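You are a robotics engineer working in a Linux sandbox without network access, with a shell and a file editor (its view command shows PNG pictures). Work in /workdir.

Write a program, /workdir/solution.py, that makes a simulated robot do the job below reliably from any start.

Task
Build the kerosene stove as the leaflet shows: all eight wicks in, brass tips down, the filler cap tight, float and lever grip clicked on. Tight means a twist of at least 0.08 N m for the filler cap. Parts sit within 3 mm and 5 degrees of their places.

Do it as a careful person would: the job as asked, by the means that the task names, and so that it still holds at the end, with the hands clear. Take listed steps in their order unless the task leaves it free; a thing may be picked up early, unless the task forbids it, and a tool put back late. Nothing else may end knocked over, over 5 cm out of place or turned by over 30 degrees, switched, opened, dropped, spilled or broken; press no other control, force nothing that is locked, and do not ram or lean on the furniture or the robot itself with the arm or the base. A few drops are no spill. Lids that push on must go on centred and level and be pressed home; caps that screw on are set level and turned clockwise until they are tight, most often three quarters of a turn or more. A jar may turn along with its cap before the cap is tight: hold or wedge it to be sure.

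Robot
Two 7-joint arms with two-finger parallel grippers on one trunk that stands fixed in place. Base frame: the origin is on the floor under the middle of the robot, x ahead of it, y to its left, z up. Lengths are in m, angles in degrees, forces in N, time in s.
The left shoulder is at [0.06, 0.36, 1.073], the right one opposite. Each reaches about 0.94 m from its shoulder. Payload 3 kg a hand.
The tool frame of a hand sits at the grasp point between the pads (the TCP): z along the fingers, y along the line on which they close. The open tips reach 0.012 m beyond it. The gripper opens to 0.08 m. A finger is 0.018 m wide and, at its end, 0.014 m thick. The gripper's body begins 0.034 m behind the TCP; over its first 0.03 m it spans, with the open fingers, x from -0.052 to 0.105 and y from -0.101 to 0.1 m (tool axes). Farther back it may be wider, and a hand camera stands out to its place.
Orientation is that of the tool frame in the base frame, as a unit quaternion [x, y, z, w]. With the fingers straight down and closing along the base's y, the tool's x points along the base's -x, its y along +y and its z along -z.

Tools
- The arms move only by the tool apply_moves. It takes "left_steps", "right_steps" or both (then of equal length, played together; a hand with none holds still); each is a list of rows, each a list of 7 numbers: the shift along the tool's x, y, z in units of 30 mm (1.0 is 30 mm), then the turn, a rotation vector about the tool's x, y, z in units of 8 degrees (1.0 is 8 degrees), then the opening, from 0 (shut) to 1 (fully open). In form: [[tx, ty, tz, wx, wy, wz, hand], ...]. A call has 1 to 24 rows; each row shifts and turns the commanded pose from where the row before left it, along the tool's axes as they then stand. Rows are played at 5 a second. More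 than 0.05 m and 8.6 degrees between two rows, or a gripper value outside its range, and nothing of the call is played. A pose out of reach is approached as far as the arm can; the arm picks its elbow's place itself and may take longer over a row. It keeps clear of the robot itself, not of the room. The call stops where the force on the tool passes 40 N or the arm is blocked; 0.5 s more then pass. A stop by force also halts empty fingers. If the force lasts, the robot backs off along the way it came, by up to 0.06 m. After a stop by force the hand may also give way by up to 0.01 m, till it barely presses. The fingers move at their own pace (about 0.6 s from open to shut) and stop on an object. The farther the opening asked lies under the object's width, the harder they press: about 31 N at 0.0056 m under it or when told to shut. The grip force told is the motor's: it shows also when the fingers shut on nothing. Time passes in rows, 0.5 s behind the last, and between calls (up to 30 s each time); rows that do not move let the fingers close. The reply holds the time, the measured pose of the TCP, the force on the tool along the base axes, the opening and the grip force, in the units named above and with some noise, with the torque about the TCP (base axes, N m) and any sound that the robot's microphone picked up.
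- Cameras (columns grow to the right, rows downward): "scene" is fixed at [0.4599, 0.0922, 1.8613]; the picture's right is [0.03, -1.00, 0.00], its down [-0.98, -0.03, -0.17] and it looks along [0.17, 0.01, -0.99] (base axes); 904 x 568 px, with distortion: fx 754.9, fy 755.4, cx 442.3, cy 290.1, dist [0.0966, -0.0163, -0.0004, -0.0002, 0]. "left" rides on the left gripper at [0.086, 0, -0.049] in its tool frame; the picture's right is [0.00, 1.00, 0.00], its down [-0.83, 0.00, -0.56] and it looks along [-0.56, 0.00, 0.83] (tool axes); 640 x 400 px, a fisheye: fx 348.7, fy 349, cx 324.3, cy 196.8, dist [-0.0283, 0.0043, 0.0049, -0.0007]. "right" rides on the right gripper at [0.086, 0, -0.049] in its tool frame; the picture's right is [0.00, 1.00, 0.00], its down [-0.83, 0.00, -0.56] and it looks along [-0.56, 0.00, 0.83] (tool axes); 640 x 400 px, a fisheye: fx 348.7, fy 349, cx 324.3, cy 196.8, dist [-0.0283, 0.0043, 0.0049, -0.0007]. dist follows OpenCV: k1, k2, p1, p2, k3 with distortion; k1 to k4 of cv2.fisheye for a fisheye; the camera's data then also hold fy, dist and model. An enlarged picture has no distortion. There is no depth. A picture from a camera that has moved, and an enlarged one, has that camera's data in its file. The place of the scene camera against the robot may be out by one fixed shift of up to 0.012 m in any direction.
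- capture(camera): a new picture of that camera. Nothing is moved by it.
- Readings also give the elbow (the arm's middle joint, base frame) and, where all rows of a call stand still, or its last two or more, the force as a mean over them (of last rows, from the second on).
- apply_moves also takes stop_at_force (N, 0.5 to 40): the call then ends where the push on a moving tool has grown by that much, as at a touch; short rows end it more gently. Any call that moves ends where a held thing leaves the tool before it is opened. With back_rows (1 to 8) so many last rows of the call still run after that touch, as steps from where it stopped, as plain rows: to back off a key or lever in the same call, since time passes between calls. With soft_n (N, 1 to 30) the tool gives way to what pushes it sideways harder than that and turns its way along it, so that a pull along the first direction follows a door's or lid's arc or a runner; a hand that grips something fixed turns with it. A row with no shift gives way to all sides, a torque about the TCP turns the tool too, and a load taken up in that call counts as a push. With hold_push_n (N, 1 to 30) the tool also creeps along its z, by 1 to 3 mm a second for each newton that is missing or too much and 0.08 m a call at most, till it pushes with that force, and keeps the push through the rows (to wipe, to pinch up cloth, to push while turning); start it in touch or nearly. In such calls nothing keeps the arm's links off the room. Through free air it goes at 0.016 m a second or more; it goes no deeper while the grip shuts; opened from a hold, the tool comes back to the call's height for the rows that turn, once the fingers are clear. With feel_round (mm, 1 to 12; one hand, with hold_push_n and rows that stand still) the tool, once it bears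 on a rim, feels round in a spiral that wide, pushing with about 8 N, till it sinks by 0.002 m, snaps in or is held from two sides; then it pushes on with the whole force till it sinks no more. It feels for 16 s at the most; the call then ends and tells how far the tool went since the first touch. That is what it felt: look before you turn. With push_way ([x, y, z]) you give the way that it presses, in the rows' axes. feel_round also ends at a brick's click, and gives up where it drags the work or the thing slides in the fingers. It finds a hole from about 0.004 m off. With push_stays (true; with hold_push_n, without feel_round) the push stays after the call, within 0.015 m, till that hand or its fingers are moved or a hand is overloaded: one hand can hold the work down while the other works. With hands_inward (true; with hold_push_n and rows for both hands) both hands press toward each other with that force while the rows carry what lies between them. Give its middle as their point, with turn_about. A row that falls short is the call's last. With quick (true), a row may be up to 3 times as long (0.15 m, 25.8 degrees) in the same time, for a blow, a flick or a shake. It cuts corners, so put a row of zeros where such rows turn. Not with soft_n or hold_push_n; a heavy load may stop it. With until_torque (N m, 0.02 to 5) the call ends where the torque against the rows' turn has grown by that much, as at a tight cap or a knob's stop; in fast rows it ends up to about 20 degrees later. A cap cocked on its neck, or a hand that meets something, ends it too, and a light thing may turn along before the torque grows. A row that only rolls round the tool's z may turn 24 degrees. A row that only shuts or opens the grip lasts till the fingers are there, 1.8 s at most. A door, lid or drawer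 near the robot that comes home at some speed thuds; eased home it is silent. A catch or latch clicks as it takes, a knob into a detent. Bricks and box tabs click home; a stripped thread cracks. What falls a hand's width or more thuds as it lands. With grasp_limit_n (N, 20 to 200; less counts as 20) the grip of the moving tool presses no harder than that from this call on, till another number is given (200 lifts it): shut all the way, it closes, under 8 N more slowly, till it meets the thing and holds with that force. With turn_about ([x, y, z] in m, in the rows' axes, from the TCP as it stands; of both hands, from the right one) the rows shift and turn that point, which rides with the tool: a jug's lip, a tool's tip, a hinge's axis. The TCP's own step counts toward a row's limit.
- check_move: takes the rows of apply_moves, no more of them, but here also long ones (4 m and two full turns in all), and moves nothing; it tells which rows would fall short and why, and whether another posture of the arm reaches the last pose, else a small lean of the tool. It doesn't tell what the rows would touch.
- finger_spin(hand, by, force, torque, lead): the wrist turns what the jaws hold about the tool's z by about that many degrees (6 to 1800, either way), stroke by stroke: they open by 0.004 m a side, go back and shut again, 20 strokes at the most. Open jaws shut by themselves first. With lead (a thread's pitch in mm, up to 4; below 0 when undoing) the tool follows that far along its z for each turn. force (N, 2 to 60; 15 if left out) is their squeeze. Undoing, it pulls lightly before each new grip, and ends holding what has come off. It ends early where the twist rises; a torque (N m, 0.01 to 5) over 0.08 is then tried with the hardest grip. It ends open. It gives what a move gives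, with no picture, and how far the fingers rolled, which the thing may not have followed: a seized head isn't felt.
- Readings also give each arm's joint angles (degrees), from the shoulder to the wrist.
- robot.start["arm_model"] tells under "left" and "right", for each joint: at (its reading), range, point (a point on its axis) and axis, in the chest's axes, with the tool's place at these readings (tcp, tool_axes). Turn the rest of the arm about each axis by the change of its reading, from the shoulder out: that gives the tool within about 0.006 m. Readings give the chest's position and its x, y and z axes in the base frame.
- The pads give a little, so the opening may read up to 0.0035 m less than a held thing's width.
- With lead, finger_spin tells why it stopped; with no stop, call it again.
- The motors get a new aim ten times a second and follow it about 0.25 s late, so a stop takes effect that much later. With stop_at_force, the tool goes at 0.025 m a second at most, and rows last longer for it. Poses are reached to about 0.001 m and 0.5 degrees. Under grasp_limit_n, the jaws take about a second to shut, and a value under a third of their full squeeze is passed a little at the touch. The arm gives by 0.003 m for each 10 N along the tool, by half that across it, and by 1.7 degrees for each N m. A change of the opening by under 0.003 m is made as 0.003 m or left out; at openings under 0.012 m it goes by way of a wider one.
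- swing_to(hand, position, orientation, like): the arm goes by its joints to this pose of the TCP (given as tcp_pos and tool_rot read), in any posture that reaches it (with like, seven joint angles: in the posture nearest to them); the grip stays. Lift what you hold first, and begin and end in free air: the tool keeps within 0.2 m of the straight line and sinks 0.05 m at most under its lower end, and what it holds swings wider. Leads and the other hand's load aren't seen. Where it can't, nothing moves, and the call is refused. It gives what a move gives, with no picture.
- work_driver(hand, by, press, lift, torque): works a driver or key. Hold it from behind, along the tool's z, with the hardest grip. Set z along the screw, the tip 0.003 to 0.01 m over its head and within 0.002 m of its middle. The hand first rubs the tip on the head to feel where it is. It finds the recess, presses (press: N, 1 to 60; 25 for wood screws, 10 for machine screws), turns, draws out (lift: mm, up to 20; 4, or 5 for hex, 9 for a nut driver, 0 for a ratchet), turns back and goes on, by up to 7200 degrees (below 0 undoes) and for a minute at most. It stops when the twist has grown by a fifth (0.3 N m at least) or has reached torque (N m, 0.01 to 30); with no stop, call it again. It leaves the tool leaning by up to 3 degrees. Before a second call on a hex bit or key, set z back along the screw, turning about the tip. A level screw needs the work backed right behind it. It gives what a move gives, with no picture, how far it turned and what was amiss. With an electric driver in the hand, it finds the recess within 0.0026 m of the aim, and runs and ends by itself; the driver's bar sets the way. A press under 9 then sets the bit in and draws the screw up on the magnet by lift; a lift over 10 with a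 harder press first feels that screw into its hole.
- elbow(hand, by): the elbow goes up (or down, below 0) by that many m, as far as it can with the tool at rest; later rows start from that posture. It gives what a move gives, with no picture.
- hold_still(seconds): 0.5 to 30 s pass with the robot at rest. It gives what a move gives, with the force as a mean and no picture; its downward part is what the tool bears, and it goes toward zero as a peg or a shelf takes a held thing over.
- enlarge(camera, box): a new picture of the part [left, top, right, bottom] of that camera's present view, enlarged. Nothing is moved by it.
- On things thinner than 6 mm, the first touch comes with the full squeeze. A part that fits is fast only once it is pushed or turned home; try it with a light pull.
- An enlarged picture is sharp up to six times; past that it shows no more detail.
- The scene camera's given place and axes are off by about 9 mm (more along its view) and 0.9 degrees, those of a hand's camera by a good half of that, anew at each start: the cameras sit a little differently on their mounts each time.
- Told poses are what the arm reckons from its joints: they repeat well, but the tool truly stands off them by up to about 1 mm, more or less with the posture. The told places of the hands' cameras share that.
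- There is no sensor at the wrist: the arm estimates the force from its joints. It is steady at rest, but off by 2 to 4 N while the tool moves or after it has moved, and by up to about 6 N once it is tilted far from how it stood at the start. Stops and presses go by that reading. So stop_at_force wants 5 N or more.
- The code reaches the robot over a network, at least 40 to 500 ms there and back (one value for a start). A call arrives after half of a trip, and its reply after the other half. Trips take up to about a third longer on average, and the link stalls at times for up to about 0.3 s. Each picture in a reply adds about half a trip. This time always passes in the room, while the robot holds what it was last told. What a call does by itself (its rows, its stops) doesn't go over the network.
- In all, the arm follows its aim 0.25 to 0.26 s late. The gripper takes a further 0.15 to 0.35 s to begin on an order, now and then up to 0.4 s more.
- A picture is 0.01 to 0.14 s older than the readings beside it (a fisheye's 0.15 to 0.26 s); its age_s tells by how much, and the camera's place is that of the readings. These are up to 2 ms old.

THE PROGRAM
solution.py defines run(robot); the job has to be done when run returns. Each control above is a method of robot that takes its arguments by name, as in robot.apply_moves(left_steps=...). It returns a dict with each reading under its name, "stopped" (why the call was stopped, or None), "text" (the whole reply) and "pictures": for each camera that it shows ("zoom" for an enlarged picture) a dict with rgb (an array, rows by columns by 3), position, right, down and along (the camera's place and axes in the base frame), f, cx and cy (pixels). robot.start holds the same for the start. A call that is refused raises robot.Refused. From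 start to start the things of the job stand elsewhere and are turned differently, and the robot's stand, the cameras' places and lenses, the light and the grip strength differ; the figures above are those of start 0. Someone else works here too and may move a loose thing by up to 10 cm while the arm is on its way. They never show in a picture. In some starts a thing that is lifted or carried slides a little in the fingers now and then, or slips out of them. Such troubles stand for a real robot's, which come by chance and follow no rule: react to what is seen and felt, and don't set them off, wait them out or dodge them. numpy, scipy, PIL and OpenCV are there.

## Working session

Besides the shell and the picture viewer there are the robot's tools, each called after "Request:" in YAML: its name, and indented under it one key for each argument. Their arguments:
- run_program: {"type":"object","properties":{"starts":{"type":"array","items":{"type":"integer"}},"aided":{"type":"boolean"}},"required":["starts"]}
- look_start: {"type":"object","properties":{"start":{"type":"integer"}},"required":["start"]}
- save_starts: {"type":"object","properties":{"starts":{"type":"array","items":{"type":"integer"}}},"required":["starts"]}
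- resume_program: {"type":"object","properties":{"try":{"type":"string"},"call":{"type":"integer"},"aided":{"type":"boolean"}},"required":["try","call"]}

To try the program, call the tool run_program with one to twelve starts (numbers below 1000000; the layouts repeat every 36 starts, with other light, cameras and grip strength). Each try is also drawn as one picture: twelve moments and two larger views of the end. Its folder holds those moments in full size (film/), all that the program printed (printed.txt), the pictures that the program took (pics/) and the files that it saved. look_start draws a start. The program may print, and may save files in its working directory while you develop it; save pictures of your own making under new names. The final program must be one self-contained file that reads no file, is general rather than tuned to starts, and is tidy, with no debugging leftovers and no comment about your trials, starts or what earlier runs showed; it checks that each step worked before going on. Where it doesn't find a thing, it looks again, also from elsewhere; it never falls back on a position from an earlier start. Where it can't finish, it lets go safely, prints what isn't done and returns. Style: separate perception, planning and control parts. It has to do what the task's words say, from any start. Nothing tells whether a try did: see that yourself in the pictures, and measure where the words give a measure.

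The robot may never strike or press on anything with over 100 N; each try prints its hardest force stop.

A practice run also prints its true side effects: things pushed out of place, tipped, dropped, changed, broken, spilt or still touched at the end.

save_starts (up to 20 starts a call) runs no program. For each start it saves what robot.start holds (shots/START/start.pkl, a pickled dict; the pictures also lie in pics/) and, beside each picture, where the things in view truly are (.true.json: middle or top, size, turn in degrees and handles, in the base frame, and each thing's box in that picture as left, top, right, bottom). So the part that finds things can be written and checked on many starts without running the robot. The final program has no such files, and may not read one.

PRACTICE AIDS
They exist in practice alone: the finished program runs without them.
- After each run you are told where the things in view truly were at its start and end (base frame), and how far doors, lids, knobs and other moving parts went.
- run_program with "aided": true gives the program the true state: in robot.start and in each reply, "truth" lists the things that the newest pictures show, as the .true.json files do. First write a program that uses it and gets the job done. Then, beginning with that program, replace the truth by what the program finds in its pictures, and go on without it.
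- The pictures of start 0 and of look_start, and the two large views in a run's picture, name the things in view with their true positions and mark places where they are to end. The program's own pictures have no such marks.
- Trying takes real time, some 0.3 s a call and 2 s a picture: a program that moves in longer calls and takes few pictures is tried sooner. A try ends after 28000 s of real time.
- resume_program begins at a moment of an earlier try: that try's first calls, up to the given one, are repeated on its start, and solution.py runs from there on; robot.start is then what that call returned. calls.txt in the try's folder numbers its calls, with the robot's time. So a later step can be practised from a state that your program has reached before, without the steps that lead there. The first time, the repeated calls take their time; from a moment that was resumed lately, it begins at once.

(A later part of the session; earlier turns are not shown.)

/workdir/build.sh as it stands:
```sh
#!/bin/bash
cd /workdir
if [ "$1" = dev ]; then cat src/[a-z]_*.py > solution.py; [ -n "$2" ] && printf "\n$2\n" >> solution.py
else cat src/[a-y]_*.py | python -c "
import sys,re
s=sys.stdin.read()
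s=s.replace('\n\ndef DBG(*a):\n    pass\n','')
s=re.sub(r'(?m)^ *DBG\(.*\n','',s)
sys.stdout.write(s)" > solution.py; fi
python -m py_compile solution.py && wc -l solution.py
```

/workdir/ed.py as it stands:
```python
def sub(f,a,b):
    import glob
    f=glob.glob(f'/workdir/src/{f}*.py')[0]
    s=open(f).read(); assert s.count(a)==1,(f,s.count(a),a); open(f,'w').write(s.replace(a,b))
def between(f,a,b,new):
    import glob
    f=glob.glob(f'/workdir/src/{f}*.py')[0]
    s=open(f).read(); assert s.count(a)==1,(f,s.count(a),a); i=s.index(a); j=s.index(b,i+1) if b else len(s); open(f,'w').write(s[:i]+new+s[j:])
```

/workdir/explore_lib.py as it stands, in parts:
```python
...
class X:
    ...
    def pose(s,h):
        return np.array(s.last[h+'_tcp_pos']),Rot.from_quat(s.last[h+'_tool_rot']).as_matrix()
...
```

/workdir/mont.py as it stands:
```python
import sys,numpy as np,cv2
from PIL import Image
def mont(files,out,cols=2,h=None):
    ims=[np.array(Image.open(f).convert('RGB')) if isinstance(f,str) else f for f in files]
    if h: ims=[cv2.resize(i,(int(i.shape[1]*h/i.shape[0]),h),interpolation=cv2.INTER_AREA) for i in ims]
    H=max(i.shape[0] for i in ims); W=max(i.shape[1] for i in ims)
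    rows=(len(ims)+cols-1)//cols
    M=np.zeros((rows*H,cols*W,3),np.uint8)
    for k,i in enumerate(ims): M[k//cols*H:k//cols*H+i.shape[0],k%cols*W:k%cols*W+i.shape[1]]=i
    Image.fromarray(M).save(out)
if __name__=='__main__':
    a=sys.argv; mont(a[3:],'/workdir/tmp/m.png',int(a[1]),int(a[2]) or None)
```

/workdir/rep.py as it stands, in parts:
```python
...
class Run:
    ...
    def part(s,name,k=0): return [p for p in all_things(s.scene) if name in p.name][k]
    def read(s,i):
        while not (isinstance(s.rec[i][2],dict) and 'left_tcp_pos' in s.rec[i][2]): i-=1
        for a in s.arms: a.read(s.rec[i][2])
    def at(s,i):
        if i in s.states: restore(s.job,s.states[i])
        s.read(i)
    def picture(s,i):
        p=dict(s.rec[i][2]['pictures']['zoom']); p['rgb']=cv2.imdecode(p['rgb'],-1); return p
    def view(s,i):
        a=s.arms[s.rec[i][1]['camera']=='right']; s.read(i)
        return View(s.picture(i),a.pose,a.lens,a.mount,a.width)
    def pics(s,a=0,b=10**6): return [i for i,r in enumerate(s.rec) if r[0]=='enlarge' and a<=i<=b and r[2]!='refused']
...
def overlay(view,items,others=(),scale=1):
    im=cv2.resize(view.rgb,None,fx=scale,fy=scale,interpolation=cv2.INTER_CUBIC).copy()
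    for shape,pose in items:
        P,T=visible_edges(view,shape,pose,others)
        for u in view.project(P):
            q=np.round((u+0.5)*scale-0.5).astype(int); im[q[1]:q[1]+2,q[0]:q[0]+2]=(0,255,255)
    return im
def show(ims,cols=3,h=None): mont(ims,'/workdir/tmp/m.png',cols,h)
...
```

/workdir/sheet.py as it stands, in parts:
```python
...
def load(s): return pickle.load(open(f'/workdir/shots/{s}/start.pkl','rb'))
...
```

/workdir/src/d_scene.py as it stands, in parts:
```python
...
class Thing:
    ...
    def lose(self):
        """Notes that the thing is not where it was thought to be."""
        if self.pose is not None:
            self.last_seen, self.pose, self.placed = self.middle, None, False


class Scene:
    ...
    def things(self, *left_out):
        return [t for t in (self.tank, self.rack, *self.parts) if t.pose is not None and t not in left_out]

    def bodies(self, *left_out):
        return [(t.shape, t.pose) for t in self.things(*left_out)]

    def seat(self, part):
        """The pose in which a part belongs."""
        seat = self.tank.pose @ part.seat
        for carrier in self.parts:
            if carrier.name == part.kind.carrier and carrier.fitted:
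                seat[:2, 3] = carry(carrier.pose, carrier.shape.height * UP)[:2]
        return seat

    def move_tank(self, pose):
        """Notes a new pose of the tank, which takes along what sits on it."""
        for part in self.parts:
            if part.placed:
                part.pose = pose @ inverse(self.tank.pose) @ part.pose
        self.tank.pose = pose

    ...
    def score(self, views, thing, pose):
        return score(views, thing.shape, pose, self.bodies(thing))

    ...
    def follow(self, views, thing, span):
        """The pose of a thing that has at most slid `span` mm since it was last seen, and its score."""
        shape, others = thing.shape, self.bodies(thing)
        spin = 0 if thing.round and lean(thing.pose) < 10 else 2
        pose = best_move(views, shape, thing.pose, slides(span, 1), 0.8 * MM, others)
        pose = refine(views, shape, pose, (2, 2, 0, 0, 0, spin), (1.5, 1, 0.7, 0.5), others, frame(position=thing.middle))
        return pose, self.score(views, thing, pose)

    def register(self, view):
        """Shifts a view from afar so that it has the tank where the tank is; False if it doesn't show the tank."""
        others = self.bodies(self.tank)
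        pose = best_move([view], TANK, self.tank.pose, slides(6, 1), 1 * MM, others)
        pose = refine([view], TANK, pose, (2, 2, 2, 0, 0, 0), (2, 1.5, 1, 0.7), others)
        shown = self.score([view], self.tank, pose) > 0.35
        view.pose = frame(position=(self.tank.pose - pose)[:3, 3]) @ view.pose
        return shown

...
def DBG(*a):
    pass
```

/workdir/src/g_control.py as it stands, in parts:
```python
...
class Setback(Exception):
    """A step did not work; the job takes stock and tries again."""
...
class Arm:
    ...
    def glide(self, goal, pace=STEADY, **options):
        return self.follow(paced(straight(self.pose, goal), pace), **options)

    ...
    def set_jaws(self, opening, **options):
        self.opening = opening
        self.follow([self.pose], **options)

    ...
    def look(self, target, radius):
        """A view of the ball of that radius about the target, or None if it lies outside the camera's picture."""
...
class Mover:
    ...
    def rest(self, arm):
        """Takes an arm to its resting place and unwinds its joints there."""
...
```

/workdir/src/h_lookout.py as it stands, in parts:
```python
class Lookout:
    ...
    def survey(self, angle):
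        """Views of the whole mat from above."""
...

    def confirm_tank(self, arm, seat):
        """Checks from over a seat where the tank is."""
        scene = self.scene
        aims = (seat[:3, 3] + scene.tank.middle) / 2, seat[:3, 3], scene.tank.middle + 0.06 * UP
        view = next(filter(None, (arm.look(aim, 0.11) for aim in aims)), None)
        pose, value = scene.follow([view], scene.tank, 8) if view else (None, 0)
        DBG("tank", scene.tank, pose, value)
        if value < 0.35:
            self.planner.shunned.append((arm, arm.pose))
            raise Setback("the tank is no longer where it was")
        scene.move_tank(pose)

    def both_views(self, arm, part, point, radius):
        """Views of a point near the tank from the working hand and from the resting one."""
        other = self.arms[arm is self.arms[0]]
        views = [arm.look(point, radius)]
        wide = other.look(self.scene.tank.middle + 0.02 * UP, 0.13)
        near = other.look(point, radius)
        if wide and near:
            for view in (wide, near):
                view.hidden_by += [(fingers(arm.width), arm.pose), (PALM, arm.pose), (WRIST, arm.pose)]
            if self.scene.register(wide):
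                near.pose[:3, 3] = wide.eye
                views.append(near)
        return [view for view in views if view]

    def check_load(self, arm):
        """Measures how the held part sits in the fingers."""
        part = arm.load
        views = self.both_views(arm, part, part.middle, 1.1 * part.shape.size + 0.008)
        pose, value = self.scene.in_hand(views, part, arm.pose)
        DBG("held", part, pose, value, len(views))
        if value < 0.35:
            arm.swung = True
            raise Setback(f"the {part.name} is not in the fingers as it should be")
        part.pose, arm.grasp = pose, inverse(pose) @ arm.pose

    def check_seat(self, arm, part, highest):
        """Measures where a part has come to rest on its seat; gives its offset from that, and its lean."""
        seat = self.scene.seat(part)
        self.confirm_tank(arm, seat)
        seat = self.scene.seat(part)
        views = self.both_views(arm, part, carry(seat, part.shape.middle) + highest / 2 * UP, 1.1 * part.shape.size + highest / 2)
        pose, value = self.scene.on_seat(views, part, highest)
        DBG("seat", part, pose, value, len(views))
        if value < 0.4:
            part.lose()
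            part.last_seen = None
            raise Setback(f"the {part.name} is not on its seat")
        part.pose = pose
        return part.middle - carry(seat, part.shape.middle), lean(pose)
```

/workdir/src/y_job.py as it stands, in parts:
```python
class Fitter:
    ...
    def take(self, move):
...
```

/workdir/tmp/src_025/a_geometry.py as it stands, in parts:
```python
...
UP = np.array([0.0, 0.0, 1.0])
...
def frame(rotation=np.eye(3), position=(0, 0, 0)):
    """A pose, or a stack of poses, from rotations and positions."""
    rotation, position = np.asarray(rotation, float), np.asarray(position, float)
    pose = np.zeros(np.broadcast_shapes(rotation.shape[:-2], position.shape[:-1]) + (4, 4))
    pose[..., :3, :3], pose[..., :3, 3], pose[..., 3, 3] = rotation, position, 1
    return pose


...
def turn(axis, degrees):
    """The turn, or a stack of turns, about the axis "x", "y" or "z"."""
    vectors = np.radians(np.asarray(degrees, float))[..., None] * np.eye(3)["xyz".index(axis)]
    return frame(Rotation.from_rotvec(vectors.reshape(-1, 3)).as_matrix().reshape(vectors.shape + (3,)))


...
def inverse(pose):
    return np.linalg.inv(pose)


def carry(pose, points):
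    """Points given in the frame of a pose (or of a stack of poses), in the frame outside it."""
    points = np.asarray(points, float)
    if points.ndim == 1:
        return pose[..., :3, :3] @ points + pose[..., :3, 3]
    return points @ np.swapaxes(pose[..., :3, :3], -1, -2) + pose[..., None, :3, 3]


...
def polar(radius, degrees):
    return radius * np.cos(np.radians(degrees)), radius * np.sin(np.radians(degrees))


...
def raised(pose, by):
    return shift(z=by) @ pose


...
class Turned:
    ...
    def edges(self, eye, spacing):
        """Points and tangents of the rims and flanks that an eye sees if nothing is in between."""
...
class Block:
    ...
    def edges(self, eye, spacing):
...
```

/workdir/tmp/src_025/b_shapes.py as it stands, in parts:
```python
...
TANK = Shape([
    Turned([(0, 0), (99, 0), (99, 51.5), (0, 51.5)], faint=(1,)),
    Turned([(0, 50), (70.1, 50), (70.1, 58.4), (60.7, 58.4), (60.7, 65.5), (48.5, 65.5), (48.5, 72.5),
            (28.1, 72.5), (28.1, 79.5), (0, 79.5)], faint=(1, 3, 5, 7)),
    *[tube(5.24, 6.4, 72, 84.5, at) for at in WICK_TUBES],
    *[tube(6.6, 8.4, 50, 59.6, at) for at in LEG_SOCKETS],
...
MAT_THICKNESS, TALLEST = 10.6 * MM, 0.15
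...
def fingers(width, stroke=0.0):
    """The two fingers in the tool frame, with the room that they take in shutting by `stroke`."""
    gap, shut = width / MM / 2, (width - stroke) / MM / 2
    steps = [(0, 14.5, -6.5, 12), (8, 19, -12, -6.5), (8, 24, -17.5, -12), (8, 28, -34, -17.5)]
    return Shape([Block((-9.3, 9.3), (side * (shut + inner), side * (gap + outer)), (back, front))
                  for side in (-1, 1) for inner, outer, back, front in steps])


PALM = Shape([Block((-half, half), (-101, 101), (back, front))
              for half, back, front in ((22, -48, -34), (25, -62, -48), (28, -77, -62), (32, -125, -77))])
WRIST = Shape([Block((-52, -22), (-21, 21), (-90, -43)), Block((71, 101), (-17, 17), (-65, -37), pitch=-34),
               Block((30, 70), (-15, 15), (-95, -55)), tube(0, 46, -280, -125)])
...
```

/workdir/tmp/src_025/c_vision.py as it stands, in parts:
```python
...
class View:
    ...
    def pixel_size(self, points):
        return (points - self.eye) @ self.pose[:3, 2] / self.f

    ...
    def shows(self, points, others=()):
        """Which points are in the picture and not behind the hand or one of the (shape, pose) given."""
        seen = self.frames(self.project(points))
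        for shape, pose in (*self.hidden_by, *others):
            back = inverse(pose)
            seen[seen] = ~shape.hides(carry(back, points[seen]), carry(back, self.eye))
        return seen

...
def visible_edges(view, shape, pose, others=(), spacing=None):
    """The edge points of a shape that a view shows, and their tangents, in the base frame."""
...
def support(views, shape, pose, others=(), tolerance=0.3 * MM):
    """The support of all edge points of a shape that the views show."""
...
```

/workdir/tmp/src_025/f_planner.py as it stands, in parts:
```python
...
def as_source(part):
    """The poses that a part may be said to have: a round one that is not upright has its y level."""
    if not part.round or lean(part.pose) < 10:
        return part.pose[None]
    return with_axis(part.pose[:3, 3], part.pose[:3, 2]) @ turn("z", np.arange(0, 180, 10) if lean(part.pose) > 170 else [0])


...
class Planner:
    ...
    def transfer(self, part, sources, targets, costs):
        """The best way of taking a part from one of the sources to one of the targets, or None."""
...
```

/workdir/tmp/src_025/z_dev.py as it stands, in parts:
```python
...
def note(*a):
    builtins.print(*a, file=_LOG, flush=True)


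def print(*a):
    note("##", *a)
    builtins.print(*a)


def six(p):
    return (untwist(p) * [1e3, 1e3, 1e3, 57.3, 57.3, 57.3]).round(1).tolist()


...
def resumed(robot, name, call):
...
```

```bash
cd /workdir && grep -n -B62 'float does not keep' runs/026_start209/log.txt | sed 's/q\[[^]]*\]//' | cut -c1-150 | head -34; cat src/c_vision.py
```

```text
202-  211 apply r {'stop_at_force': 12} n3 t380.8 [0.4838, -0.084, 0.7663] yaw-40 tilt56  F[4.7, -0.8, -2.1] Tz-0.13 w0.0342   
203-  212 apply r  n1 t382.1 [0.4839, -0.0838, 0.7662] yaw-40 tilt56  F[5.0, -0.8, -1.4] Tz-0.21 w0.0186   
204-  213 apply r  n3 t383.4 [0.4841, -0.0836, 0.7851] yaw-40 tilt56  F[3.4, -1.1, -1.7] Tz0.01 w0.0186   
205-  215 apply r  n7 t385.8 [0.4835, -0.084, 0.8932] yaw-40 tilt56  F[4.4, -0.9, -2.8] Tz-0.05 w0.0186   
206-  216 apply r  n15 t389.6 [0.7329, -0.158, 0.8931] yaw-80 tilt-40  F[0.2, 0.4, -1.3] Tz0.17 w0.0186   
207-  217 apply r {'stop_at_force': 15} n5 t391.7 [0.733, -0.1582, 0.859] yaw-80 tilt-40  F[-1.2, -0.4, -0.7] Tz-0.1 w0.0186   
208-  219 enlar r {'box': [150, 0, 589, 400]}    
209-TANK tank 0.57 () moved [2.3, -1.6, -0.0] by 0.0 yaw 0.2 
210-  220 enlar r {'box': [256, 211, 435, 390]}    
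211-  222 enlar l {'box': [245, 178, 363, 297]}    
212-  223 enlar l {'box': [293, 250, 317, 274]}    
213-  LIKELIEST [0.5, 0.5, 0.5]
214-HELD float 0.5 (2,) moved [0.0, 0.1, 0.3] by 0.2 yaw -0.0 [true1: err [-0.1, -0.3, 0.5] tilt 1 vs 0.3]
215-  224 apply r {'stop_at_force': 12} n3 t397.8 [0.7358, -0.1598, 0.855] yaw-80 tilt-39  F[-1.1, 0.4, 0.2] Tz0.05 w0.0186   
216-  225 apply r {'stop_at_force': 12} n3 t399.3 [0.736, -0.1595, 0.8445] yaw-79 tilt-40  F[0.1, -0.3, -0.3] Tz0.05 w0.0186   
217-  226 apply r {'stop_at_force': 12} n1 t400.2 [0.7365, -0.1594, 0.844] yaw-80 tilt-40  F[-1.6, 0.7, 3.3] Tz0.03 w0.0186   
218-  227 apply r {'stop_at_force': 12} n3 t401.6 [0.7371, -0.1595, 0.8442] yaw-79 tilt-40  F[-0.4, 1.5, -0.6] Tz-0.16 w0.0186 STOP stopped in row 3 (
219-  228 apply r  n3 t403.0 [0.7367, -0.1595, 0.8584] yaw-79 tilt-40  F[-0.2, -0.9, 0.0] Tz0.04 w0.0186   
220-  230 apply r {'stop_at_force': 15} n1 t404.1 [0.7333, -0.1581, 0.8591] yaw-80 tilt-40  F[-1.8, -0.5, -0.2] Tz-0.07 w0.0186   
221-  232 enlar r {'box': [145, 0, 587, 400]}    
222-TANK tank 0.53 () moved [-0.7, 2.6, -0.0] by 0.0 yaw 0.8 
223-  233 enlar r {'box': [256, 212, 435, 391]}    
224-  234 enlar l {'box': [245, 177, 364, 296]}    
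225-  235 enlar l {'box': [294, 251, 317, 274]}    
226-  LIKELIEST [0.47, 0.54, 0.55]
227-HELD float 0.54 (2,) moved [-0.3, 1.9, 0.0] by 0.3 yaw 0.1 [true1: err [-0.0, 1.1, -0.3] tilt 0 vs 0.5]
228-  237 apply r {'stop_at_force': 15} n1 t408.8 [0.7373, -0.1574, 0.8585] yaw-78 tilt-40  F[0.4, 0.3, -2.1] Tz-0.01 w0.0186   
229-  239 enlar r {'box': [154, 0, 589, 400]}    
230-TANK tank 0.55 () moved [3.1, -2.4, -0.0] by 0.0 yaw 0.3 
231-  240 enlar r {'box': [257, 213, 433, 389]}    
232-  241 enlar l {'box': [246, 178, 364, 297]}    
233-  242 enlar l {'box': [295, 251, 319, 274]}    
234-  LIKELIEST [0.38, 0.38, 0.4]
235-HELD float 0.38 (2,) moved [0.0, -0.2, 0.0] by 0.1 yaw 0.0 [true1: err [-0.4, 1.7, 0.6] tilt 1 vs 0.4]

# ======================================================================================
# Perception
# ======================================================================================

LOGARITHM = np.log(np.arange(256, dtype=np.float32) + 14)
COLOUR_AXES = np.float32([[1 / 3, 1 / 3, 1 / 3], [1, -1, 0], [0.5, 0.5, -1]])     # brightness, redness, yellowness
GRAIN = np.float32(1 / 4096)


def camera_pose(picture):
    axes = Rotation.from_matrix(np.stack([picture["right"], picture["down"], picture["along"]], 1))
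    return frame(axes.as_matrix(), picture["position"])


class View:
    """An enlarged picture of a hand camera, with the camera's corrected pose."""

    def __init__(self, picture, tool, lens, mount, width):
        self.tool = frame((camera_pose(picture) @ inverse(lens))[:3, :3], tool[:3, 3])
        self.told = self.tool @ lens
        self.pose = self.told @ mount
        self.f, self.centre = picture["f"], np.array([picture["cx"], picture["cy"]])
        self.rgb = picture["rgb"]
        self.hidden_by = [(fingers(width), self.tool), (PALM, self.tool)]
        self.kept = {}          # the latest image and edge field, as whole numbers to save memory

    @property
    def eye(self):
        return self.pose[:3, 3]

    def project(self, points):
        local = (points - self.eye) @ self.pose[:3, :3]
        return self.centre + self.f * local[..., :2] / np.maximum(local[..., 2:], 1e-3)

    def rays(self, pixels):
        local = np.concatenate([(pixels - self.centre) / self.f, np.ones(pixels.shape[:-1] + (1,))], -1)
        return unit(local @ self.pose[:3, :3].T)

    def pixel_size(self, points):
        return (points - self.eye) @ self.pose[:3, 2] / self.f

    def blur(self, points, tolerance):
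        """The tolerance at the points in pixels."""
        return np.clip(tolerance / np.median(self.pixel_size(points)), 0.5, 12)

    def frames(self, pixels):
        return np.all((pixels > 3) & (pixels < np.array(self.rgb.shape[1::-1]) - 4), -1)

    def shows(self, points, others=()):
        """Which points are in the picture and not behind the hand or one of the (shape, pose) given."""
        seen = self.frames(self.project(points))
        for shape, pose in (*self.hidden_by, *others):
            back = inverse(pose)
            seen[seen] = ~shape.hides(carry(back, points[seen]), carry(back, self.eye))
        return seen

    def tinted(self, tint):
        if self.kept.get("tint") != tint:
            colour = cv2.transform(cv2.LUT(self.rgb, LOGARITHM), COLOUR_AXES * np.float32(tint)[:, None])
            self.kept = {"tint": tint, "image": np.int16(cv2.GaussianBlur(colour, (0, 0), 1.0) / GRAIN)}
        return self.kept["image"]

    def colours(self, pixels, tint=(1, 1, 1)):
        """Brightness, redness and yellowness at the pixels, weighed by the tint."""
        return sample(self.tinted(tint), pixels) * GRAIN

    def edges(self, pixels, tint, blur):
        """The edge field at the pixels."""
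        image, blur = self.tinted(tint), max(round(blur * 2) / 2, 0.6)
        if self.kept.get("blur") != blur:
            self.kept.update(blur=blur, field=np.int16(edge_field(image * GRAIN, blur) / GRAIN))
        return sample(self.kept["field"], pixels) * GRAIN


def sample(image, pixels):
    """The image at any array of pixel positions."""
    flat = pixels.reshape(-1, 2).astype(np.float32)
    padded = np.zeros((-(-len(flat) // 1024) * 1024 + 1024, 2), np.float32)
    padded[:len(flat)] = flat
    values = cv2.remap(image, padded.reshape(-1, 1024, 2), None, cv2.INTER_LINEAR, borderMode=cv2.BORDER_REPLICATE)
    return values.reshape(len(padded), -1)[:len(flat)].reshape(pixels.shape[:-1] + image.shape[2:])


def edge_field(image, blur):
    """For each pixel the cosine and sine of twice the direction across its edge, scaled by how clear that is."""
    gx, gy = cv2.Sobel(image, -1, 1, 0, scale=1 / 8), cv2.Sobel(image, -1, 0, 1, scale=1 / 8)
    tensor = np.stack([(gx * gx - gy * gy).sum(2), (2 * gx * gy).sum(2), (gx * gx + gy * gy).sum(2)], 2)
    floor = max(4 * float(np.percentile(tensor[::4, ::4, 2], 30)), 0.008 ** 2)
    tensor = cv2.GaussianBlur(tensor, (0, 0), blur)
    return tensor[..., :2] / (tensor[..., 2:] + 2 * floor)


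def visible_edges(view, shape, pose, others=(), spacing=None):
    """The edge points of a shape that a view shows, and their tangents, in the base frame."""
    spacing = spacing or max(shape.size / 25, 5 * view.pixel_size(carry(pose, shape.middle)))
    points, tangents = shape.edges(carry(inverse(pose), view.eye), spacing)
    points, tangents = carry(pose, points), tangents @ pose[:3, :3].T
    seen = view.shows(points, others)
    return points[seen], tangents[seen]


def edge_support(view, tint, points, tangents, blur):
    """From -1 to 1 for each point: how clearly the picture has an edge there that runs along the tangent."""
    pixels = view.project(points)
    along = unit(view.project(points + tangents * MM) - pixels)
    field = view.edges(pixels, tint, blur)
    return field[..., 0] * (along[..., 1] ** 2 - along[..., 0] ** 2) - field[..., 1] * 2 * along[..., 0] * along[..., 1]


def support(views, shape, pose, others=(), tolerance=0.3 * MM):
    """The support of all edge points of a shape that the views show."""
    values = [np.zeros(0)]
    for view in views:
        points, tangents = visible_edges(view, shape, pose, others)
        if len(points):
            values.append(edge_support(view, shape.tint, points, tangents, view.blur(points, tolerance)))
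    return np.concatenate(values)


def score(views, shape, pose, others=()):
    """How well the views bear out a shape at a pose: near 0 where it is not, over 0.5 where it is."""
    values = support(views, shape, pose, others)
    return values.sum() / (len(values) + 5)


def evidence(views, shape, pose, moves, tolerance, others=()):
    """For each of a stack of small moves (in the base frame), how much speaks for the shape at the moved pose."""
    total = np.zeros(len(moves))
    for view in views:
        points, tangents = visible_edges(view, shape, pose, others)
        if len(points):
            step, blur = len(points) // 250 + 1, view.blur(points, tolerance)
            for some in batches(len(moves), 250):
                moved, turned = carry(moves[some], points[::step]), tangents[::step] @ np.swapaxes(moves[some, :3, :3], 1, 2)
                total[some] += (edge_support(view, shape.tint, moved, turned, blur) - 0.3).sum(1) * step
    return total


def best_move(views, shape, pose, moves, tolerance, others=()):
    return moves[np.argmax(evidence(views, shape, pose, moves, tolerance, others))] @ pose


def nearest_edges(view, tint, points, tangents, reach):
    """For each point, the plane through the eye and the picture's edge beside it, and a weight for it."""
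    pixels = view.project(points)
    along = unit(view.project(points + tangents * MM) - pixels)
    across = along[:, ::-1] * [1, -1]
    width = max(reach / np.median(view.pixel_size(points)), 1.5)
    steps = np.arange(-np.ceil(width) - 1, np.ceil(width) + 1.1, 0.5)
    line = pixels[:, None] + across[:, None] * steps[:, None]
    values = sum(view.colours(line + k * along[:, None], tint) for k in (-1.5, 0, 1.5)) / 3
    slope, steps = np.linalg.norm(values[:, 2:] - values[:, :-2], axis=2), steps[1:-1]
    peaks = (slope[:, 1:-1] >= slope[:, :-2]) & (slope[:, 1:-1] > slope[:, 2:])
    merit = peaks * np.sqrt(slope[:, 1:-1]) * np.exp(-0.7 * (steps[1:-1] / width) ** 2)
    row, best = np.arange(len(points)), np.argmax(merit, 1) + 1
    before, top, after = slope[row, best - 1], slope[row, best], slope[row, best + 1]
    offset = steps[best] + np.clip(0.25 * (before - after) / np.minimum(before - 2 * top + after, -1e-9), -0.5, 0.5)
    found = pixels + across * offset[:, None]
    normals = unit(np.cross(view.rays(found), view.rays(found + along)))
    return normals, peaks.any(1) * top ** 2 / (top ** 2 + 0.025 ** 2)


def refine(views, shape, pose, freedom, reaches, others=(), anchor=None, expected=None):
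    """Moves a pose till the shape's edges lie on the edges in the views.

    `freedom` tells how far it may stray from the expected pose along (mm) and about (degrees) the axes
    of the `anchor` frame; `reaches` (mm) are how far off an edge is sought in each round."""
    expected = pose if expected is None else expected
    anchor = frame(position=expected[:3, 3]) if anchor is None else anchor
    stiffness = 1 / np.maximum(np.array(freedom) * np.repeat([MM, np.pi / 180], 3), 1e-7) ** 2
    back = inverse(anchor)
    for reach in np.array(reaches) * MM:
        planes = []
        for view in views:
            points, tangents = visible_edges(view, shape, pose, others)
            if len(points):
                normals, weights = nearest_edges(view, shape.tint, points, tangents, reach)
                noise = np.maximum(reach / 4, 0.6 * view.pixel_size(points))
                planes.append((carry(inverse(pose), points), normals @ anchor[:3, :3],
                               normals @ (view.eye - anchor[:3, 3]), weights, noise))
        if not planes:
            break
        points, normals, levels, weights, noise = (np.concatenate(p) for p in zip(*planes))
        for _ in range(4):
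            local = carry(back @ pose, points)
            miss = np.sum(local * normals, 1) - levels
            slopes = np.hstack([normals, np.cross(local, normals)])
            trust = weights / (noise ** 2 + miss ** 2) / 8
            strayed = untwist(back @ pose @ inverse(expected) @ anchor)
            step = np.linalg.solve((slopes.T * trust) @ slopes + np.diag(stiffness),
                                   -(slopes.T * trust) @ miss - stiffness * strayed)
            pose = anchor @ twist(strayed + step) @ back @ expected
    return pose
```

```bash
cd /workdir && cat > tmp/q.py <<'E'
from rep import *
R=Run('026_start209'); ims=[]
P=[i for i in R.pics(218,258) if R.rec[i][1]['camera']=='right' and R.rec[i][1]['box'][2]-R.rec[i][1]['box'][0]>300]
print(P)
R.at(218); t0=R.scene.tank.pose.copy(); print(six(t0))
for i in P[:3]:
    R.at(i); v=R.view(i); S=R.scene
    ims.append(overlay(v,[(TANK,t0)],S.bodies(S.tank)))
    print(i,'score at first pose',S.score([v],S.tank,t0), len(support([v],TANK,t0,S.bodies(S.tank))))
    p,val=S.follow([v],S.tank,8); print(six(p),val)
    if i==P[0]: ims2=[overlay(v,[(TANK,p)],S.bodies(S.tank))]
show(ims[:1]+ims2,2)
E
python < tmp/q.py
```

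```text
[219, 232, 239, 246, 255]
[690.2, -79.7, 750.3, 0.0, -0.0, 0.2]
219 score at first pose 0.5520040098771563 205
[692.5, -81.3, 750.3, 0.0, -0.0, 0.4] 0.5691000000266607
232 score at first pose 0.4917040231921295 213
[691.8, -78.7, 750.3, 0.0, -0.0, 1.3] 0.5272912078777113
239 score at first pose 0.5269827673143197 194
[694.9, -81.1, 750.3, 0.0, -0.0, 1.5] 0.5491300283334882
```

View /workdir/tmp/m.png

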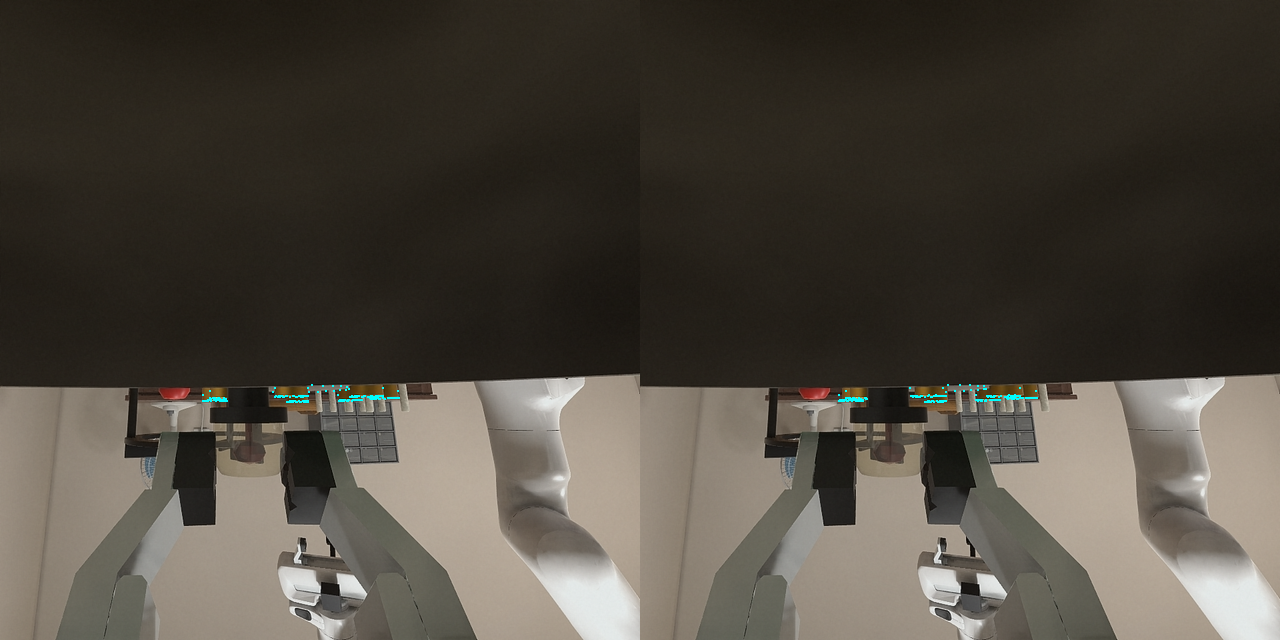

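```bash
cd /workdir && cat > tmp/q.py <<'E'
from rep import *
import re
rows=[]
for d in sorted(glob.glob('runs/02[56]_*')):
    L=open(d+'/log.txt').read()
    R=Run(d[5:])
    for m in re.finditer(r'(?m)^\s+(\d+) enlar.*\nTANK tank ([\d.]+) \(\) moved (\[.*?\]) by [\d.]+ yaw (\S+)',L):
        i=int(m.group(1)); R.at(i); S=R.scene; v=R.view(i)
        seen=len(visible_edges(v,TANK,S.tank.pose,S.bodies(S.tank))[0]); 
        total=len(TANK.edges(carry(inverse(S.tank.pose),v.eye),max(TANK.size/25,5*v.pixel_size(S.tank.middle)))[0])
        loose=[(p.shape,p.pose) for p in S.things(S.tank) if not p.fitted]
        pts=carry(S.tank.pose,np.array([[*polar(r,a),z] for r,z in((0.095,0.052),(0.06,0.066)) for a in range(0,360,15)]))
        rows.append((seen/total,seen,v.shows(pts,loose).mean(),float(m.group(2)),np.linalg.norm(eval(m.group(3))),float(m.group(4)),d[5:],i))
pickle.dump(rows,open('tmp/tank_rows.pkl','wb'))
A=np.array([r[:6] for r in rows]); print(len(A),np.percentile(A,[1,5,25,50,95],axis=0))
for r in sorted(rows,key=lambda r:r[0])[:22]: print(np.round(r[:6],2),*r[6:])
print()
for r in sorted(rows,key=lambda r:-r[4])[:22]: print(np.round(r[:6],2),*r[6:])
E
python < tmp/q.py
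```

```text
873 [[  0.14 130.     0.34   0.58   0.    -0.5 ]
 [  0.18 157.6    0.54   0.67   0.1   -0.3 ]
 [  0.52 391.     0.65   0.76   0.14  -0.1 ]
 [  0.68 548.     0.79   0.8    0.22   0.  ]
 [  0.84 721.4    0.96   0.86   0.93   0.3 ]]
[  0.12 111.     0.71   0.69   0.78   0.4 ] 026_start187 844
[  0.13 118.     0.69   0.75   0.5    0.2 ] 025_start156 887
[  0.13 118.     0.71   0.8    0.2   -0.  ] 026_start208 905
[  0.14 126.     0.71   0.72   1.1   -0.4 ] 025_start159 1073
[  0.14 126.     0.71   0.76   0.1   -0.1 ] 025_start158 967
[  0.14 126.     0.62   0.74   0.14  -0.4 ] 025_start154 919
[  0.14 128.     0.71   0.74   0.1   -0.1 ] 025_start154 930
[  0.14 128.     0.71   0.75   0.1    0.  ] 025_start161 894
[  0.14 130.     0.65   0.8    0.    -0.  ] 025_start168 1015
[  0.14 130.     0.62   0.69   1.43   0.5 ] 026_start210 977
[  0.15 130.     0.65   0.75   1.03  -0.  ] 026_start187 833
[  0.15 133.     0.69   0.8    0.1   -0.  ] 026_start215 852
[  0.15 134.     0.71   0.72   0.3   -0.1 ] 025_start156 899
[  0.15 131.     0.69   0.75   0.36   0.  ] 025_start163 999
[  0.15 133.     0.73   0.76   0.36   0.  ] 025_start167 880
[  0.15 132.     0.58   0.69   0.61   0.9 ] 025_start159 1061
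[  0.15 135.     0.71   0.72   1.26   0.1 ] 026_start210 989
[  0.15 137.     0.69   0.81   0.22   0.1 ] 025_start168 1027
[  0.15 137.     0.69   0.74   0.81   0.4 ] 025_start165 938
[  0.15 136.     0.62   0.75   0.67   0.3 ] 025_start165 926
[  0.15 136.     0.62   0.73   0.36   0.4 ] 026_start215 840
[  0.15 137.     0.71   0.76   1.08  -0.  ] 026_start211 903

[  0.3  198.     0.     0.59   9.84  -1.5 ] 026_start209 246
[  0.31 202.     0.     0.55   3.92   0.3 ] 026_start209 239
[  0.49 312.     0.6    0.61   3.5    0.4 ] 025_start147 162
[  0.31 205.     0.     0.57   2.8    0.2 ] 026_start209 219
[  0.33 213.     0.     0.53   2.69   0.8 ] 026_start209 232
[  0.31 201.     0.     0.51   2.59  -0.2 ] 025_start159 380
[  0.31 205.     0.     0.52   2.42   1.1 ] 026_start209 255
[  0.65 435.     0.62   0.54   2.25  -0.5 ] 025_start159 399
[  0.7  588.     0.69   0.84   2.1    0.1 ] 025_start152 309
[  0.18 158.     0.71   0.74   1.91   0.4 ] 026_start205 882
[  0.28 261.     0.69   0.71   1.75   0.1 ] 025_start152 842
[  0.16 146.     0.65   0.77   1.66   0.4 ] 025_start157 944
[  0.59 548.     0.73   0.84   1.6   -0.1 ] 025_start156 489
[  0.66 264.     0.67   0.6    1.58  -0.4 ] 026_start212 211
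[  0.19 166.     0.65   0.58   1.55   0.3 ] 025_start163 980
[  0.16 146.     0.69   0.71   1.46   0.6 ] 026_start212 917
[  0.15 138.     0.71   0.69   1.43  -0.5 ] 026_start205 894
[  0.14 130.     0.62   0.69   1.43   0.5 ] 026_start210 977
[  0.62 459.     0.77   0.79   1.36   0.3 ] 025_start165 435
[  0.19 180.     0.56   0.75   1.3   -0.3 ] 025_start152 810
[  0.51 338.     0.54   0.68   1.3   -0.3 ] 025_start147 133
[  0.16 145.     0.67   0.79   1.3    0.4 ] 025_start163 988
```

```bash
cd /workdir && cat > tmp/q.py <<'E'
from rep import *
import re
d='026_start207'; R=Run(d); L=open('runs/'+d+'/log.txt').read(); ims=[]
for name in ('inner sleeve','outer sleeve','heat jacket'):
    m=re.search(r'(?m)^\s+(\d+) enlar.*\n  LIKELIEST.*\nHELD '+name,L); ims.append(R.picture(int(m.group(1)))['rgb'])
for name in ('inner sleeve','outer sleeve','heat jacket'):
    m=re.search(r'(?m)^\s+(\d+) enlar.*\nCONFIRM '+name,L); ims.append(R.picture(int(m.group(1)))['rgb'])
show(ims,3,480)
E
python < tmp/q.py; cat tmp/exp.py; cat tmp/exp2.py | head -50
```

```text
def _run(robot):
    job = resumed(robot, '021_start115', 416)
    fit, scene = job.fitter, job.scene
    scene.parts[2].fitted = True
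    for k, share in enumerate((0.0, 0.0, 0.3, 0.55, 0.8, 1.0)):
        while True:
            move = job.next_move()
            try:
                fit.take(move)
                break
            except Replan:
                pass
        arm, part = move.arm, move.part
        goal = fit.above(arm, move.target @ arm.grasp, 0.014)
        up, across, down = job.planner.route(arm, goal, STRAY)
        if k:
            arm.follow(paced(up, STEADY))
        if share:
            arm.follow(paced(lambda s: across(s * share), FAST))
        arm.load = None
        arm.set_jaws(0.02)
        part.lose()
        note("DROPPED", k, part.last_seen, arm.pose[:3, 3])
        scene.parts.remove(part)
    job.has_bearings = True
    job.withdraw()
    scene.unseen = scene.floor + TALLEST
    views = job.lookout.survey(0) + job.lookout.survey(25)
    note("VIEWS", [v.index for v in views])
def _run(robot):
    live = robot.start
    job = resumed(robot, '021_start115', 416)
    scene = job.scene
    for a in job.arms:
        rec = pickle.load(open('/workdir/runs/022_start115/rec.pkl', 'rb'))
        k = len(rec) - 1
        while "left_tcp_pos" not in rec[k][2]:
            k -= 1
        a.read(rec[k][2])
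        a.opening = a.width
    scene.parts[2].fitted = scene.parts[2].placed = True
    wicks = [p for p in scene.parts if p.shape is WICK]
    for w in wicks:
        w.lose()
    w = min(wicks, key=lambda w: np.linalg.norm(scene.seat(w)[:2, 3] - [0.673, -0.1705]))
    w.last_seen = np.array([0.673, -0.1705, 0.95])
    scene.parts[-5:] = scene.parts[-5:]
    job.has_bearings = True
    job.missing = lambda: [p.name for p in wicks if not p.fitted]
    job.build()
```

View /workdir/tmp/m.png

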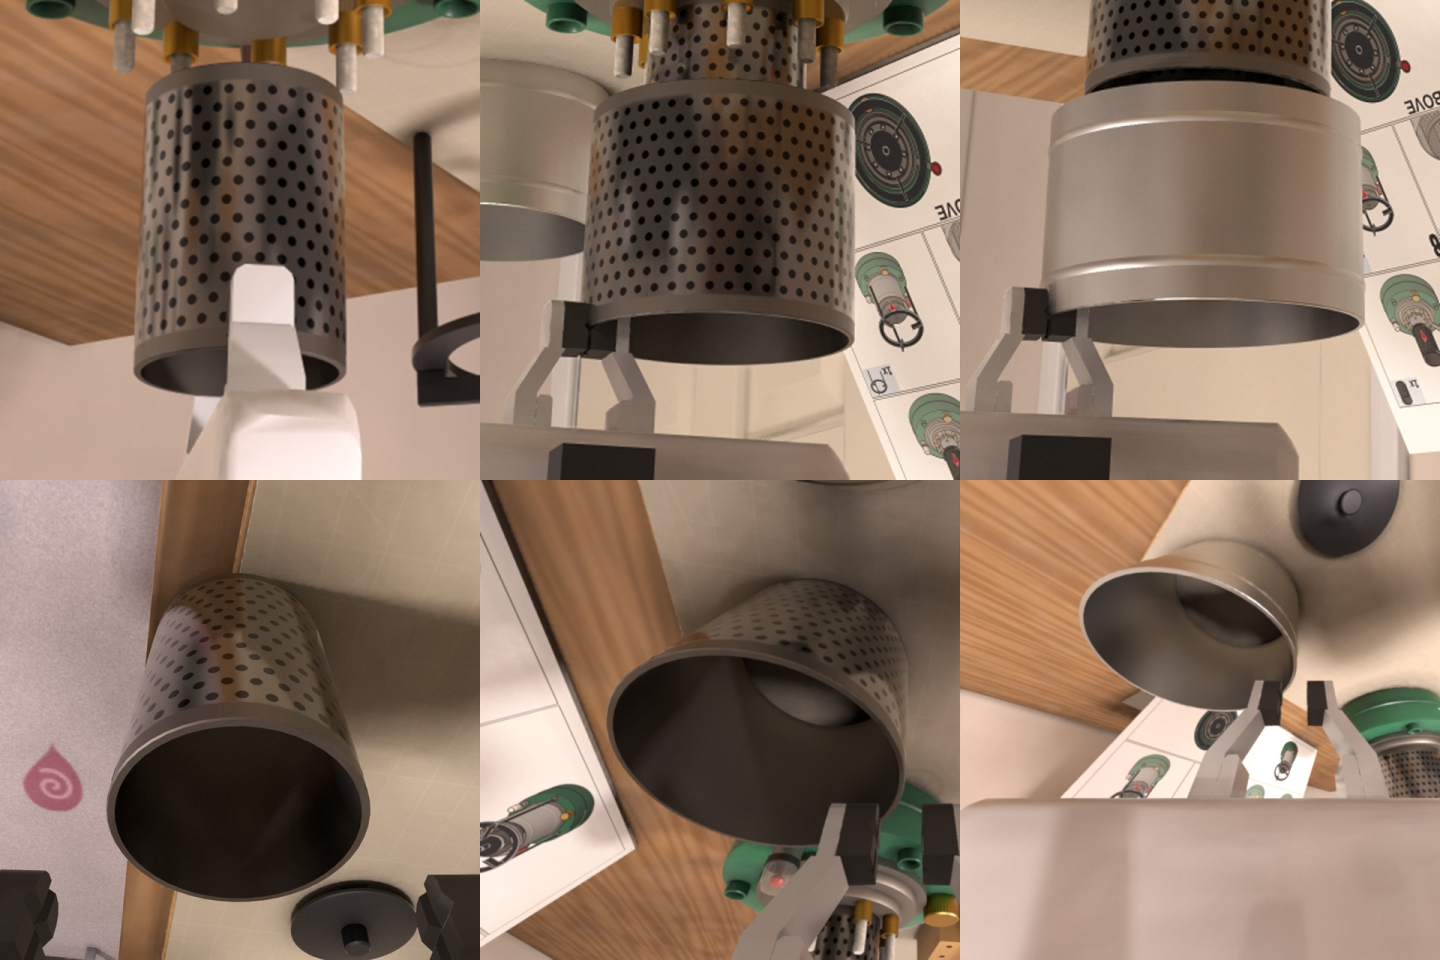

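```bash
cd /workdir && cat > tmp/e.py <<'E'
from ed import *
between('h','    def confirm_tank(self, arm, seat):','    def check_load(self, arm):','''    def confirm_tank(self, arm, seat):
        """Checks from over a seat where the tank is; where loose parts hide it, the resting hand checks."""
        scene = self.scene
        aims = (seat[:3, 3] + scene.tank.middle) / 2, seat[:3, 3], scene.tank.middle + 0.06 * UP
        view = next(filter(None, (arm.look(aim, 0.11) for aim in aims)), None)
        if view and scene.shows_tank(view):
            pose, value = scene.follow([view], scene.tank, 8)
            DBG("tank", scene.tank, pose, value)
            if value > 0.35:
                return scene.move_tank(pose)
        elif self.from_rest(arm):
            return
        self.planner.shunned.append((arm, arm.pose))
        raise Setback("the tank is no longer where it was")

    def from_rest(self, arm):
        """The view of the tank from the hand that rests while this arm works; None if it doesn't show the tank."""
        view = self.arms[arm is self.arms[0]].look(self.scene.tank.middle + 0.02 * UP, 0.13)
        if view:
            view.hidden_by += [(fingers(arm.width), arm.pose), (PALM, arm.pose), (WRIST, arm.pose)]
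        return view if view and self.scene.register(view) else None

    def both_views(self, arm, point, radius):
        """Views of a point near the tank from the working hand and from the resting one."""
        own, wide = arm.look(point, radius), self.from_rest(arm)
        near = wide and self.arms[arm is self.arms[0]].look(point, radius)
        if near:
            near.pose, near.hidden_by = frame(near.pose[:3, :3], wide.eye), wide.hidden_by
        return [view for view in (own, near) if view]

''')
sub('h','self.both_views(arm, part, part.middle,','self.both_views(arm, part.middle,')
sub('h','self.both_views(arm, part, carry(','self.both_views(arm, carry(')
sub('d','''    def register(self, view):''','''    def shows_tank(self, view):
        """Whether a view sees enough of the tank's rim past the hand and the loose parts."""
        rim = carry(self.tank.pose, np.array([[*polar(0.095, angle), 0.052] for angle in range(0, 360, 15)]))
        return view.shows(rim, self.bodies(self.tank, *[part for part in self.parts if part.placed])).mean() > 0.15

    def register(self, view):''')
E
python < tmp/e.py
cat > tmp/q.py <<'E'
from rep import *
rows=pickle.load(open('tmp/tank_rows.pkl','rb')); R=None
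for r in sorted(sorted(rows,key=lambda r:r[2])[:24],key=lambda r:r[6]):
    if R is None or r[6] not in R.dir: R=Run(r[6])
    R.at(r[7]); print(np.round(r[:6],2),r[6:],R.scene.shows_tank(R.view(r[7])))
E
python < tmp/q.py; grep -n -B3 -A3 'MOVE inner' runs/026_start207/log.txt | cut -c1-120; grep -n 'MOVE inner' -B3 -A1 runs/026_start211/log.txt | cut -c1-120
```

```text
[  0.24 223.     0.46   0.86   0.41  -0.4 ] ('025_start154', 842) True
[  0.18 164.     0.42   0.84   0.28  -0.1 ] ('025_start156', 822) True
[  0.32 279.     0.48   0.83   0.41   0.4 ] ('025_start156', 788) True
[  0.31 201.     0.     0.51   2.59  -0.2 ] ('025_start159', 380) False
[  0.2  192.     0.48   0.78   0.89   0.  ] ('025_start161', 817) True
[  0.2  189.     0.46   0.77   1.    -0.1 ] ('025_start163', 913) True
[  0.2  187.     0.46   0.87   0.85   0.6 ] ('025_start165', 855) True
[  0.22 201.     0.42   0.83   0.41  -0.  ] ('025_start167', 804) True
[  0.22 207.     0.46   0.87   0.1   -0.  ] ('025_start168', 950) True
[  0.41 315.     0.35   0.81   0.71  -0.4 ] ('026_start147', 574) True
[  0.22 210.     0.46   0.84   0.28   0.1 ] ('026_start187', 769) True
[  0.24 226.     0.46   0.83   0.14   0.1 ] ('026_start205', 818) True
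[  0.31 205.     0.     0.57   2.8    0.2 ] ('026_start209', 219) False
[  0.33 213.     0.     0.53   2.69   0.8 ] ('026_start209', 232) False
[  0.31 202.     0.     0.55   3.92   0.3 ] ('026_start209', 239) False
[  0.3  198.     0.     0.59   9.84  -1.5 ] ('026_start209', 246) False
[  0.31 205.     0.     0.52   2.42   1.1 ] ('026_start209', 255) False
[  0.34 224.     0.15   0.51   0.95  -0.3 ] ('026_start209', 331) False
[  0.43 281.     0.44   0.78   0.36  -0.1 ] ('026_start209', 135) True
[  0.38 274.     0.44   0.85   0.28   0.2 ] ('026_start209', 155) True
[  0.42 322.     0.46   0.85   0.2    0.  ] ('026_start211', 135) True
[  0.45 299.     0.46   0.51   0.72  -0.4 ] ('026_start211', 223) True
[  0.31 250.     0.27   0.83   0.71   0.4 ] ('026_start214', 260) True
[  0.33 274.     0.29   0.83   0.     0.  ] ('026_start214', 281) True
768-  LIKELIEST [0.56, 0.3, 0.39]
769-SEAT wick 0.56 (2,) moved [0.1, 0.1, -30.6] by 0.5 yaw 19.9 [true1: err [0.2, -0.5, -0.8] tilt 0 vs 0.1]
770-DONE wick [0.48, -0.3, -0.35] 0.1 False
771:MOVE inner sleeve inner sleeve left 0.6 100/-0>139/0 final=True
772-  733 apply r  n12 t960.0 [0.4407, -0.4598, 1.0905] yaw-120 tilt-28 q[-2, -32, -22, 149, 19, 58, -90] F[0.5, 3.4, -2
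773-  734 apply r  n1 t961.6 [0.441, -0.4601, 1.0908] yaw-120 tilt-28 q[-2, -32, -22, 148, 19, 59, -90] F[0.1, 3.5, -1.6
774-  735 apply l  n1 t962.4 [0.4405, 0.4597, 1.0925] yaw120 tilt-28 q[-25, -30, -1, 148, 31, 63, -100] F[0.5, 1.1, 0.4]
779-  LIKELIEST [0.6, 0.3, 0.43]
780-SEAT wick 0.6 (2,) moved [0.7, 0.1, -30.4] by 0.7 yaw 9.7 [true1: err [-0.1, -0.9, -0.1] tilt 0 vs 0.5]
781-DONE wick [0.36, 0.1, 0.11] 0.46 False
782:MOVE inner sleeve inner sleeve right 0.3 160/-0>-151/0 final=True
783-  744 apply r  n1 t959.3 [0.7277, -0.046, 0.9131] yaw-160 tilt-10 q[20, 38, 6, 90, -6, 42, 9] F[0.1, 0.8, -0.6] Tz-0
```

```bash
cd /workdir && cat > tmp/exp3.py <<'E'
def _run(robot):
    job = resumed(robot, '026_start207', 732)
    fit, scene = job.fitter, job.scene
    for p in scene.parts:
        p.fitted = p.placed = p.kind.step <= 3
    for name, spot in (("heat jacket", (0.66, -0.42)), ("outer sleeve", (0.70, -0.27)), ("inner sleeve", (0.52, -0.27))):
        part = next(p for p in scene.parts if p.name == name)
        while True:
            move = job.planner.transfer(part, as_source(part), raised(part.pose, 0.002) @ turn("z", np.arange(0, 360, 30)), 0)
            try:
                fit.take(move)
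                break
            except Replan:
                pass
        arm = move.arm
        arm.glide(raised(arm.pose, 0.07))
        sign = -1 if name != "outer sleeve" else 1
        arm.glide(arm.pose @ turn("y", 50 * sign))
        arm.load = None
        arm.set_jaws(0.08 if name[0] == "i" else 0.03)
        arm.glide(raised(arm.pose, 0.08))
        robot.hold_still(seconds=3)
        part.lose()
        scene.unseen = scene.floor + TALLEST
        job.mover.rest(arm)
        scene.unseen = None
    job.has_bearings = True
    scene.unseen = scene.floor + TALLEST
    views = job.lookout.survey(0) + job.lookout.survey(25)
    note("VIEWS", [v.index for v in views])
E
./build.sh dev "$(cat tmp/exp3.py | sed 's/%/%%/g')"; sed -n 730,736p runs/026_start207/calls.txt | cut -c1-100
```

```text
2399 solution.py
730 955.5 s enlarge
731 955.6 s enlarge
732 955.8 s enlarge
733 960.0 s apply_moves
734 961.6 s apply_moves
735 962.4 s apply_moves
736 962.6 s check_move
```

Request:
resume_program:
  try: "026_start207"
  call: 732
  aided: true

```text
start 207: the program ran to its end; ended at 1103 s after 103 calls; force stops 0; side effects: ws inner on the floor; picture: runs/027_start207/film.png
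truly, at the start (base frame, m): stove wick middle [0.521, 0.182, 0.797], turned -90.0 degrees; stove wick middle [0.559, 0.182, 0.797], turned -90.0 degrees; stove wick middle [0.521, 0.144, 0.797], turned -90.0 degrees; stove wick middle [0.559, 0.144, 0.797], turned -90.0 degrees; stove wick middle [0.521, 0.106, 0.797], turned -90.0 degrees; stove wick middle [0.559, 0.106, 0.797], turned -90.0 degrees; stove wick middle [0.521, 0.068, 0.797], turned -90.0 degrees; stove wick middle [0.559, 0.068, 0.797], turned -90.0 degrees; inner sleeve middle [0.472, -0.268, 0.796], turned -171.0 degrees; outer sleeve middle [0.72, -0.27, 0.794], turned -90.0 degrees; heat jacket middle [0.71, -0.43, 0.792], turned -90.0 degrees; flame plate middle [0.573, -0.433, 0.761], turned 23.0 degrees; pot stand middle [0.706, 0.265, 0.821], turned 13.0 degrees; filler cap middle [0.488, -0.073, 0.758], turned 86.0 degrees; oil float middle [0.555, -0.076, 0.762], turned -136.0 degrees; lever grip middle [0.487, -0.136, 0.762], turned -6.0 degrees
truly, at the end (base frame, m): stove wick middle [0.651, -0.063, 0.805], turned -134.0 degrees; stove wick middle [0.728, -0.096, 0.805], turned -111.0 degrees; stove wick middle [0.674, -0.041, 0.805], turned -121.0 degrees; stove wick middle [0.705, -0.118, 0.805], turned -130.0 degrees; stove wick middle [0.705, -0.041, 0.805], turned -121.0 degrees; stove wick middle [0.673, -0.118, 0.805], turned -131.0 degrees; stove wick middle [0.728, -0.063, 0.805], turned -131.0 degrees; stove wick middle [0.65, -0.095, 0.805], turned -120.0 degrees; inner sleeve middle [1.178, -1.767, 0.032], turned 140.0 degrees; outer sleeve middle [0.727, -0.346, 0.794], turned -89.0 degrees; heat jacket middle [0.814, -0.432, 0.791], turned -89.0 degrees; flame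 plate middle [0.573, -0.433, 0.761], turned 23.0 degrees; pot stand middle [0.706, 0.265, 0.821], turned 13.0 degrees; filler cap middle [0.605, -0.078, 0.811], turned 45.0 degrees; oil float middle [0.73, -0.153, 0.819], turned -62.0 degrees; lever grip middle [0.747, 0.019, 0.82], turned -22.0 degrees
cpu 5 MB 256
```

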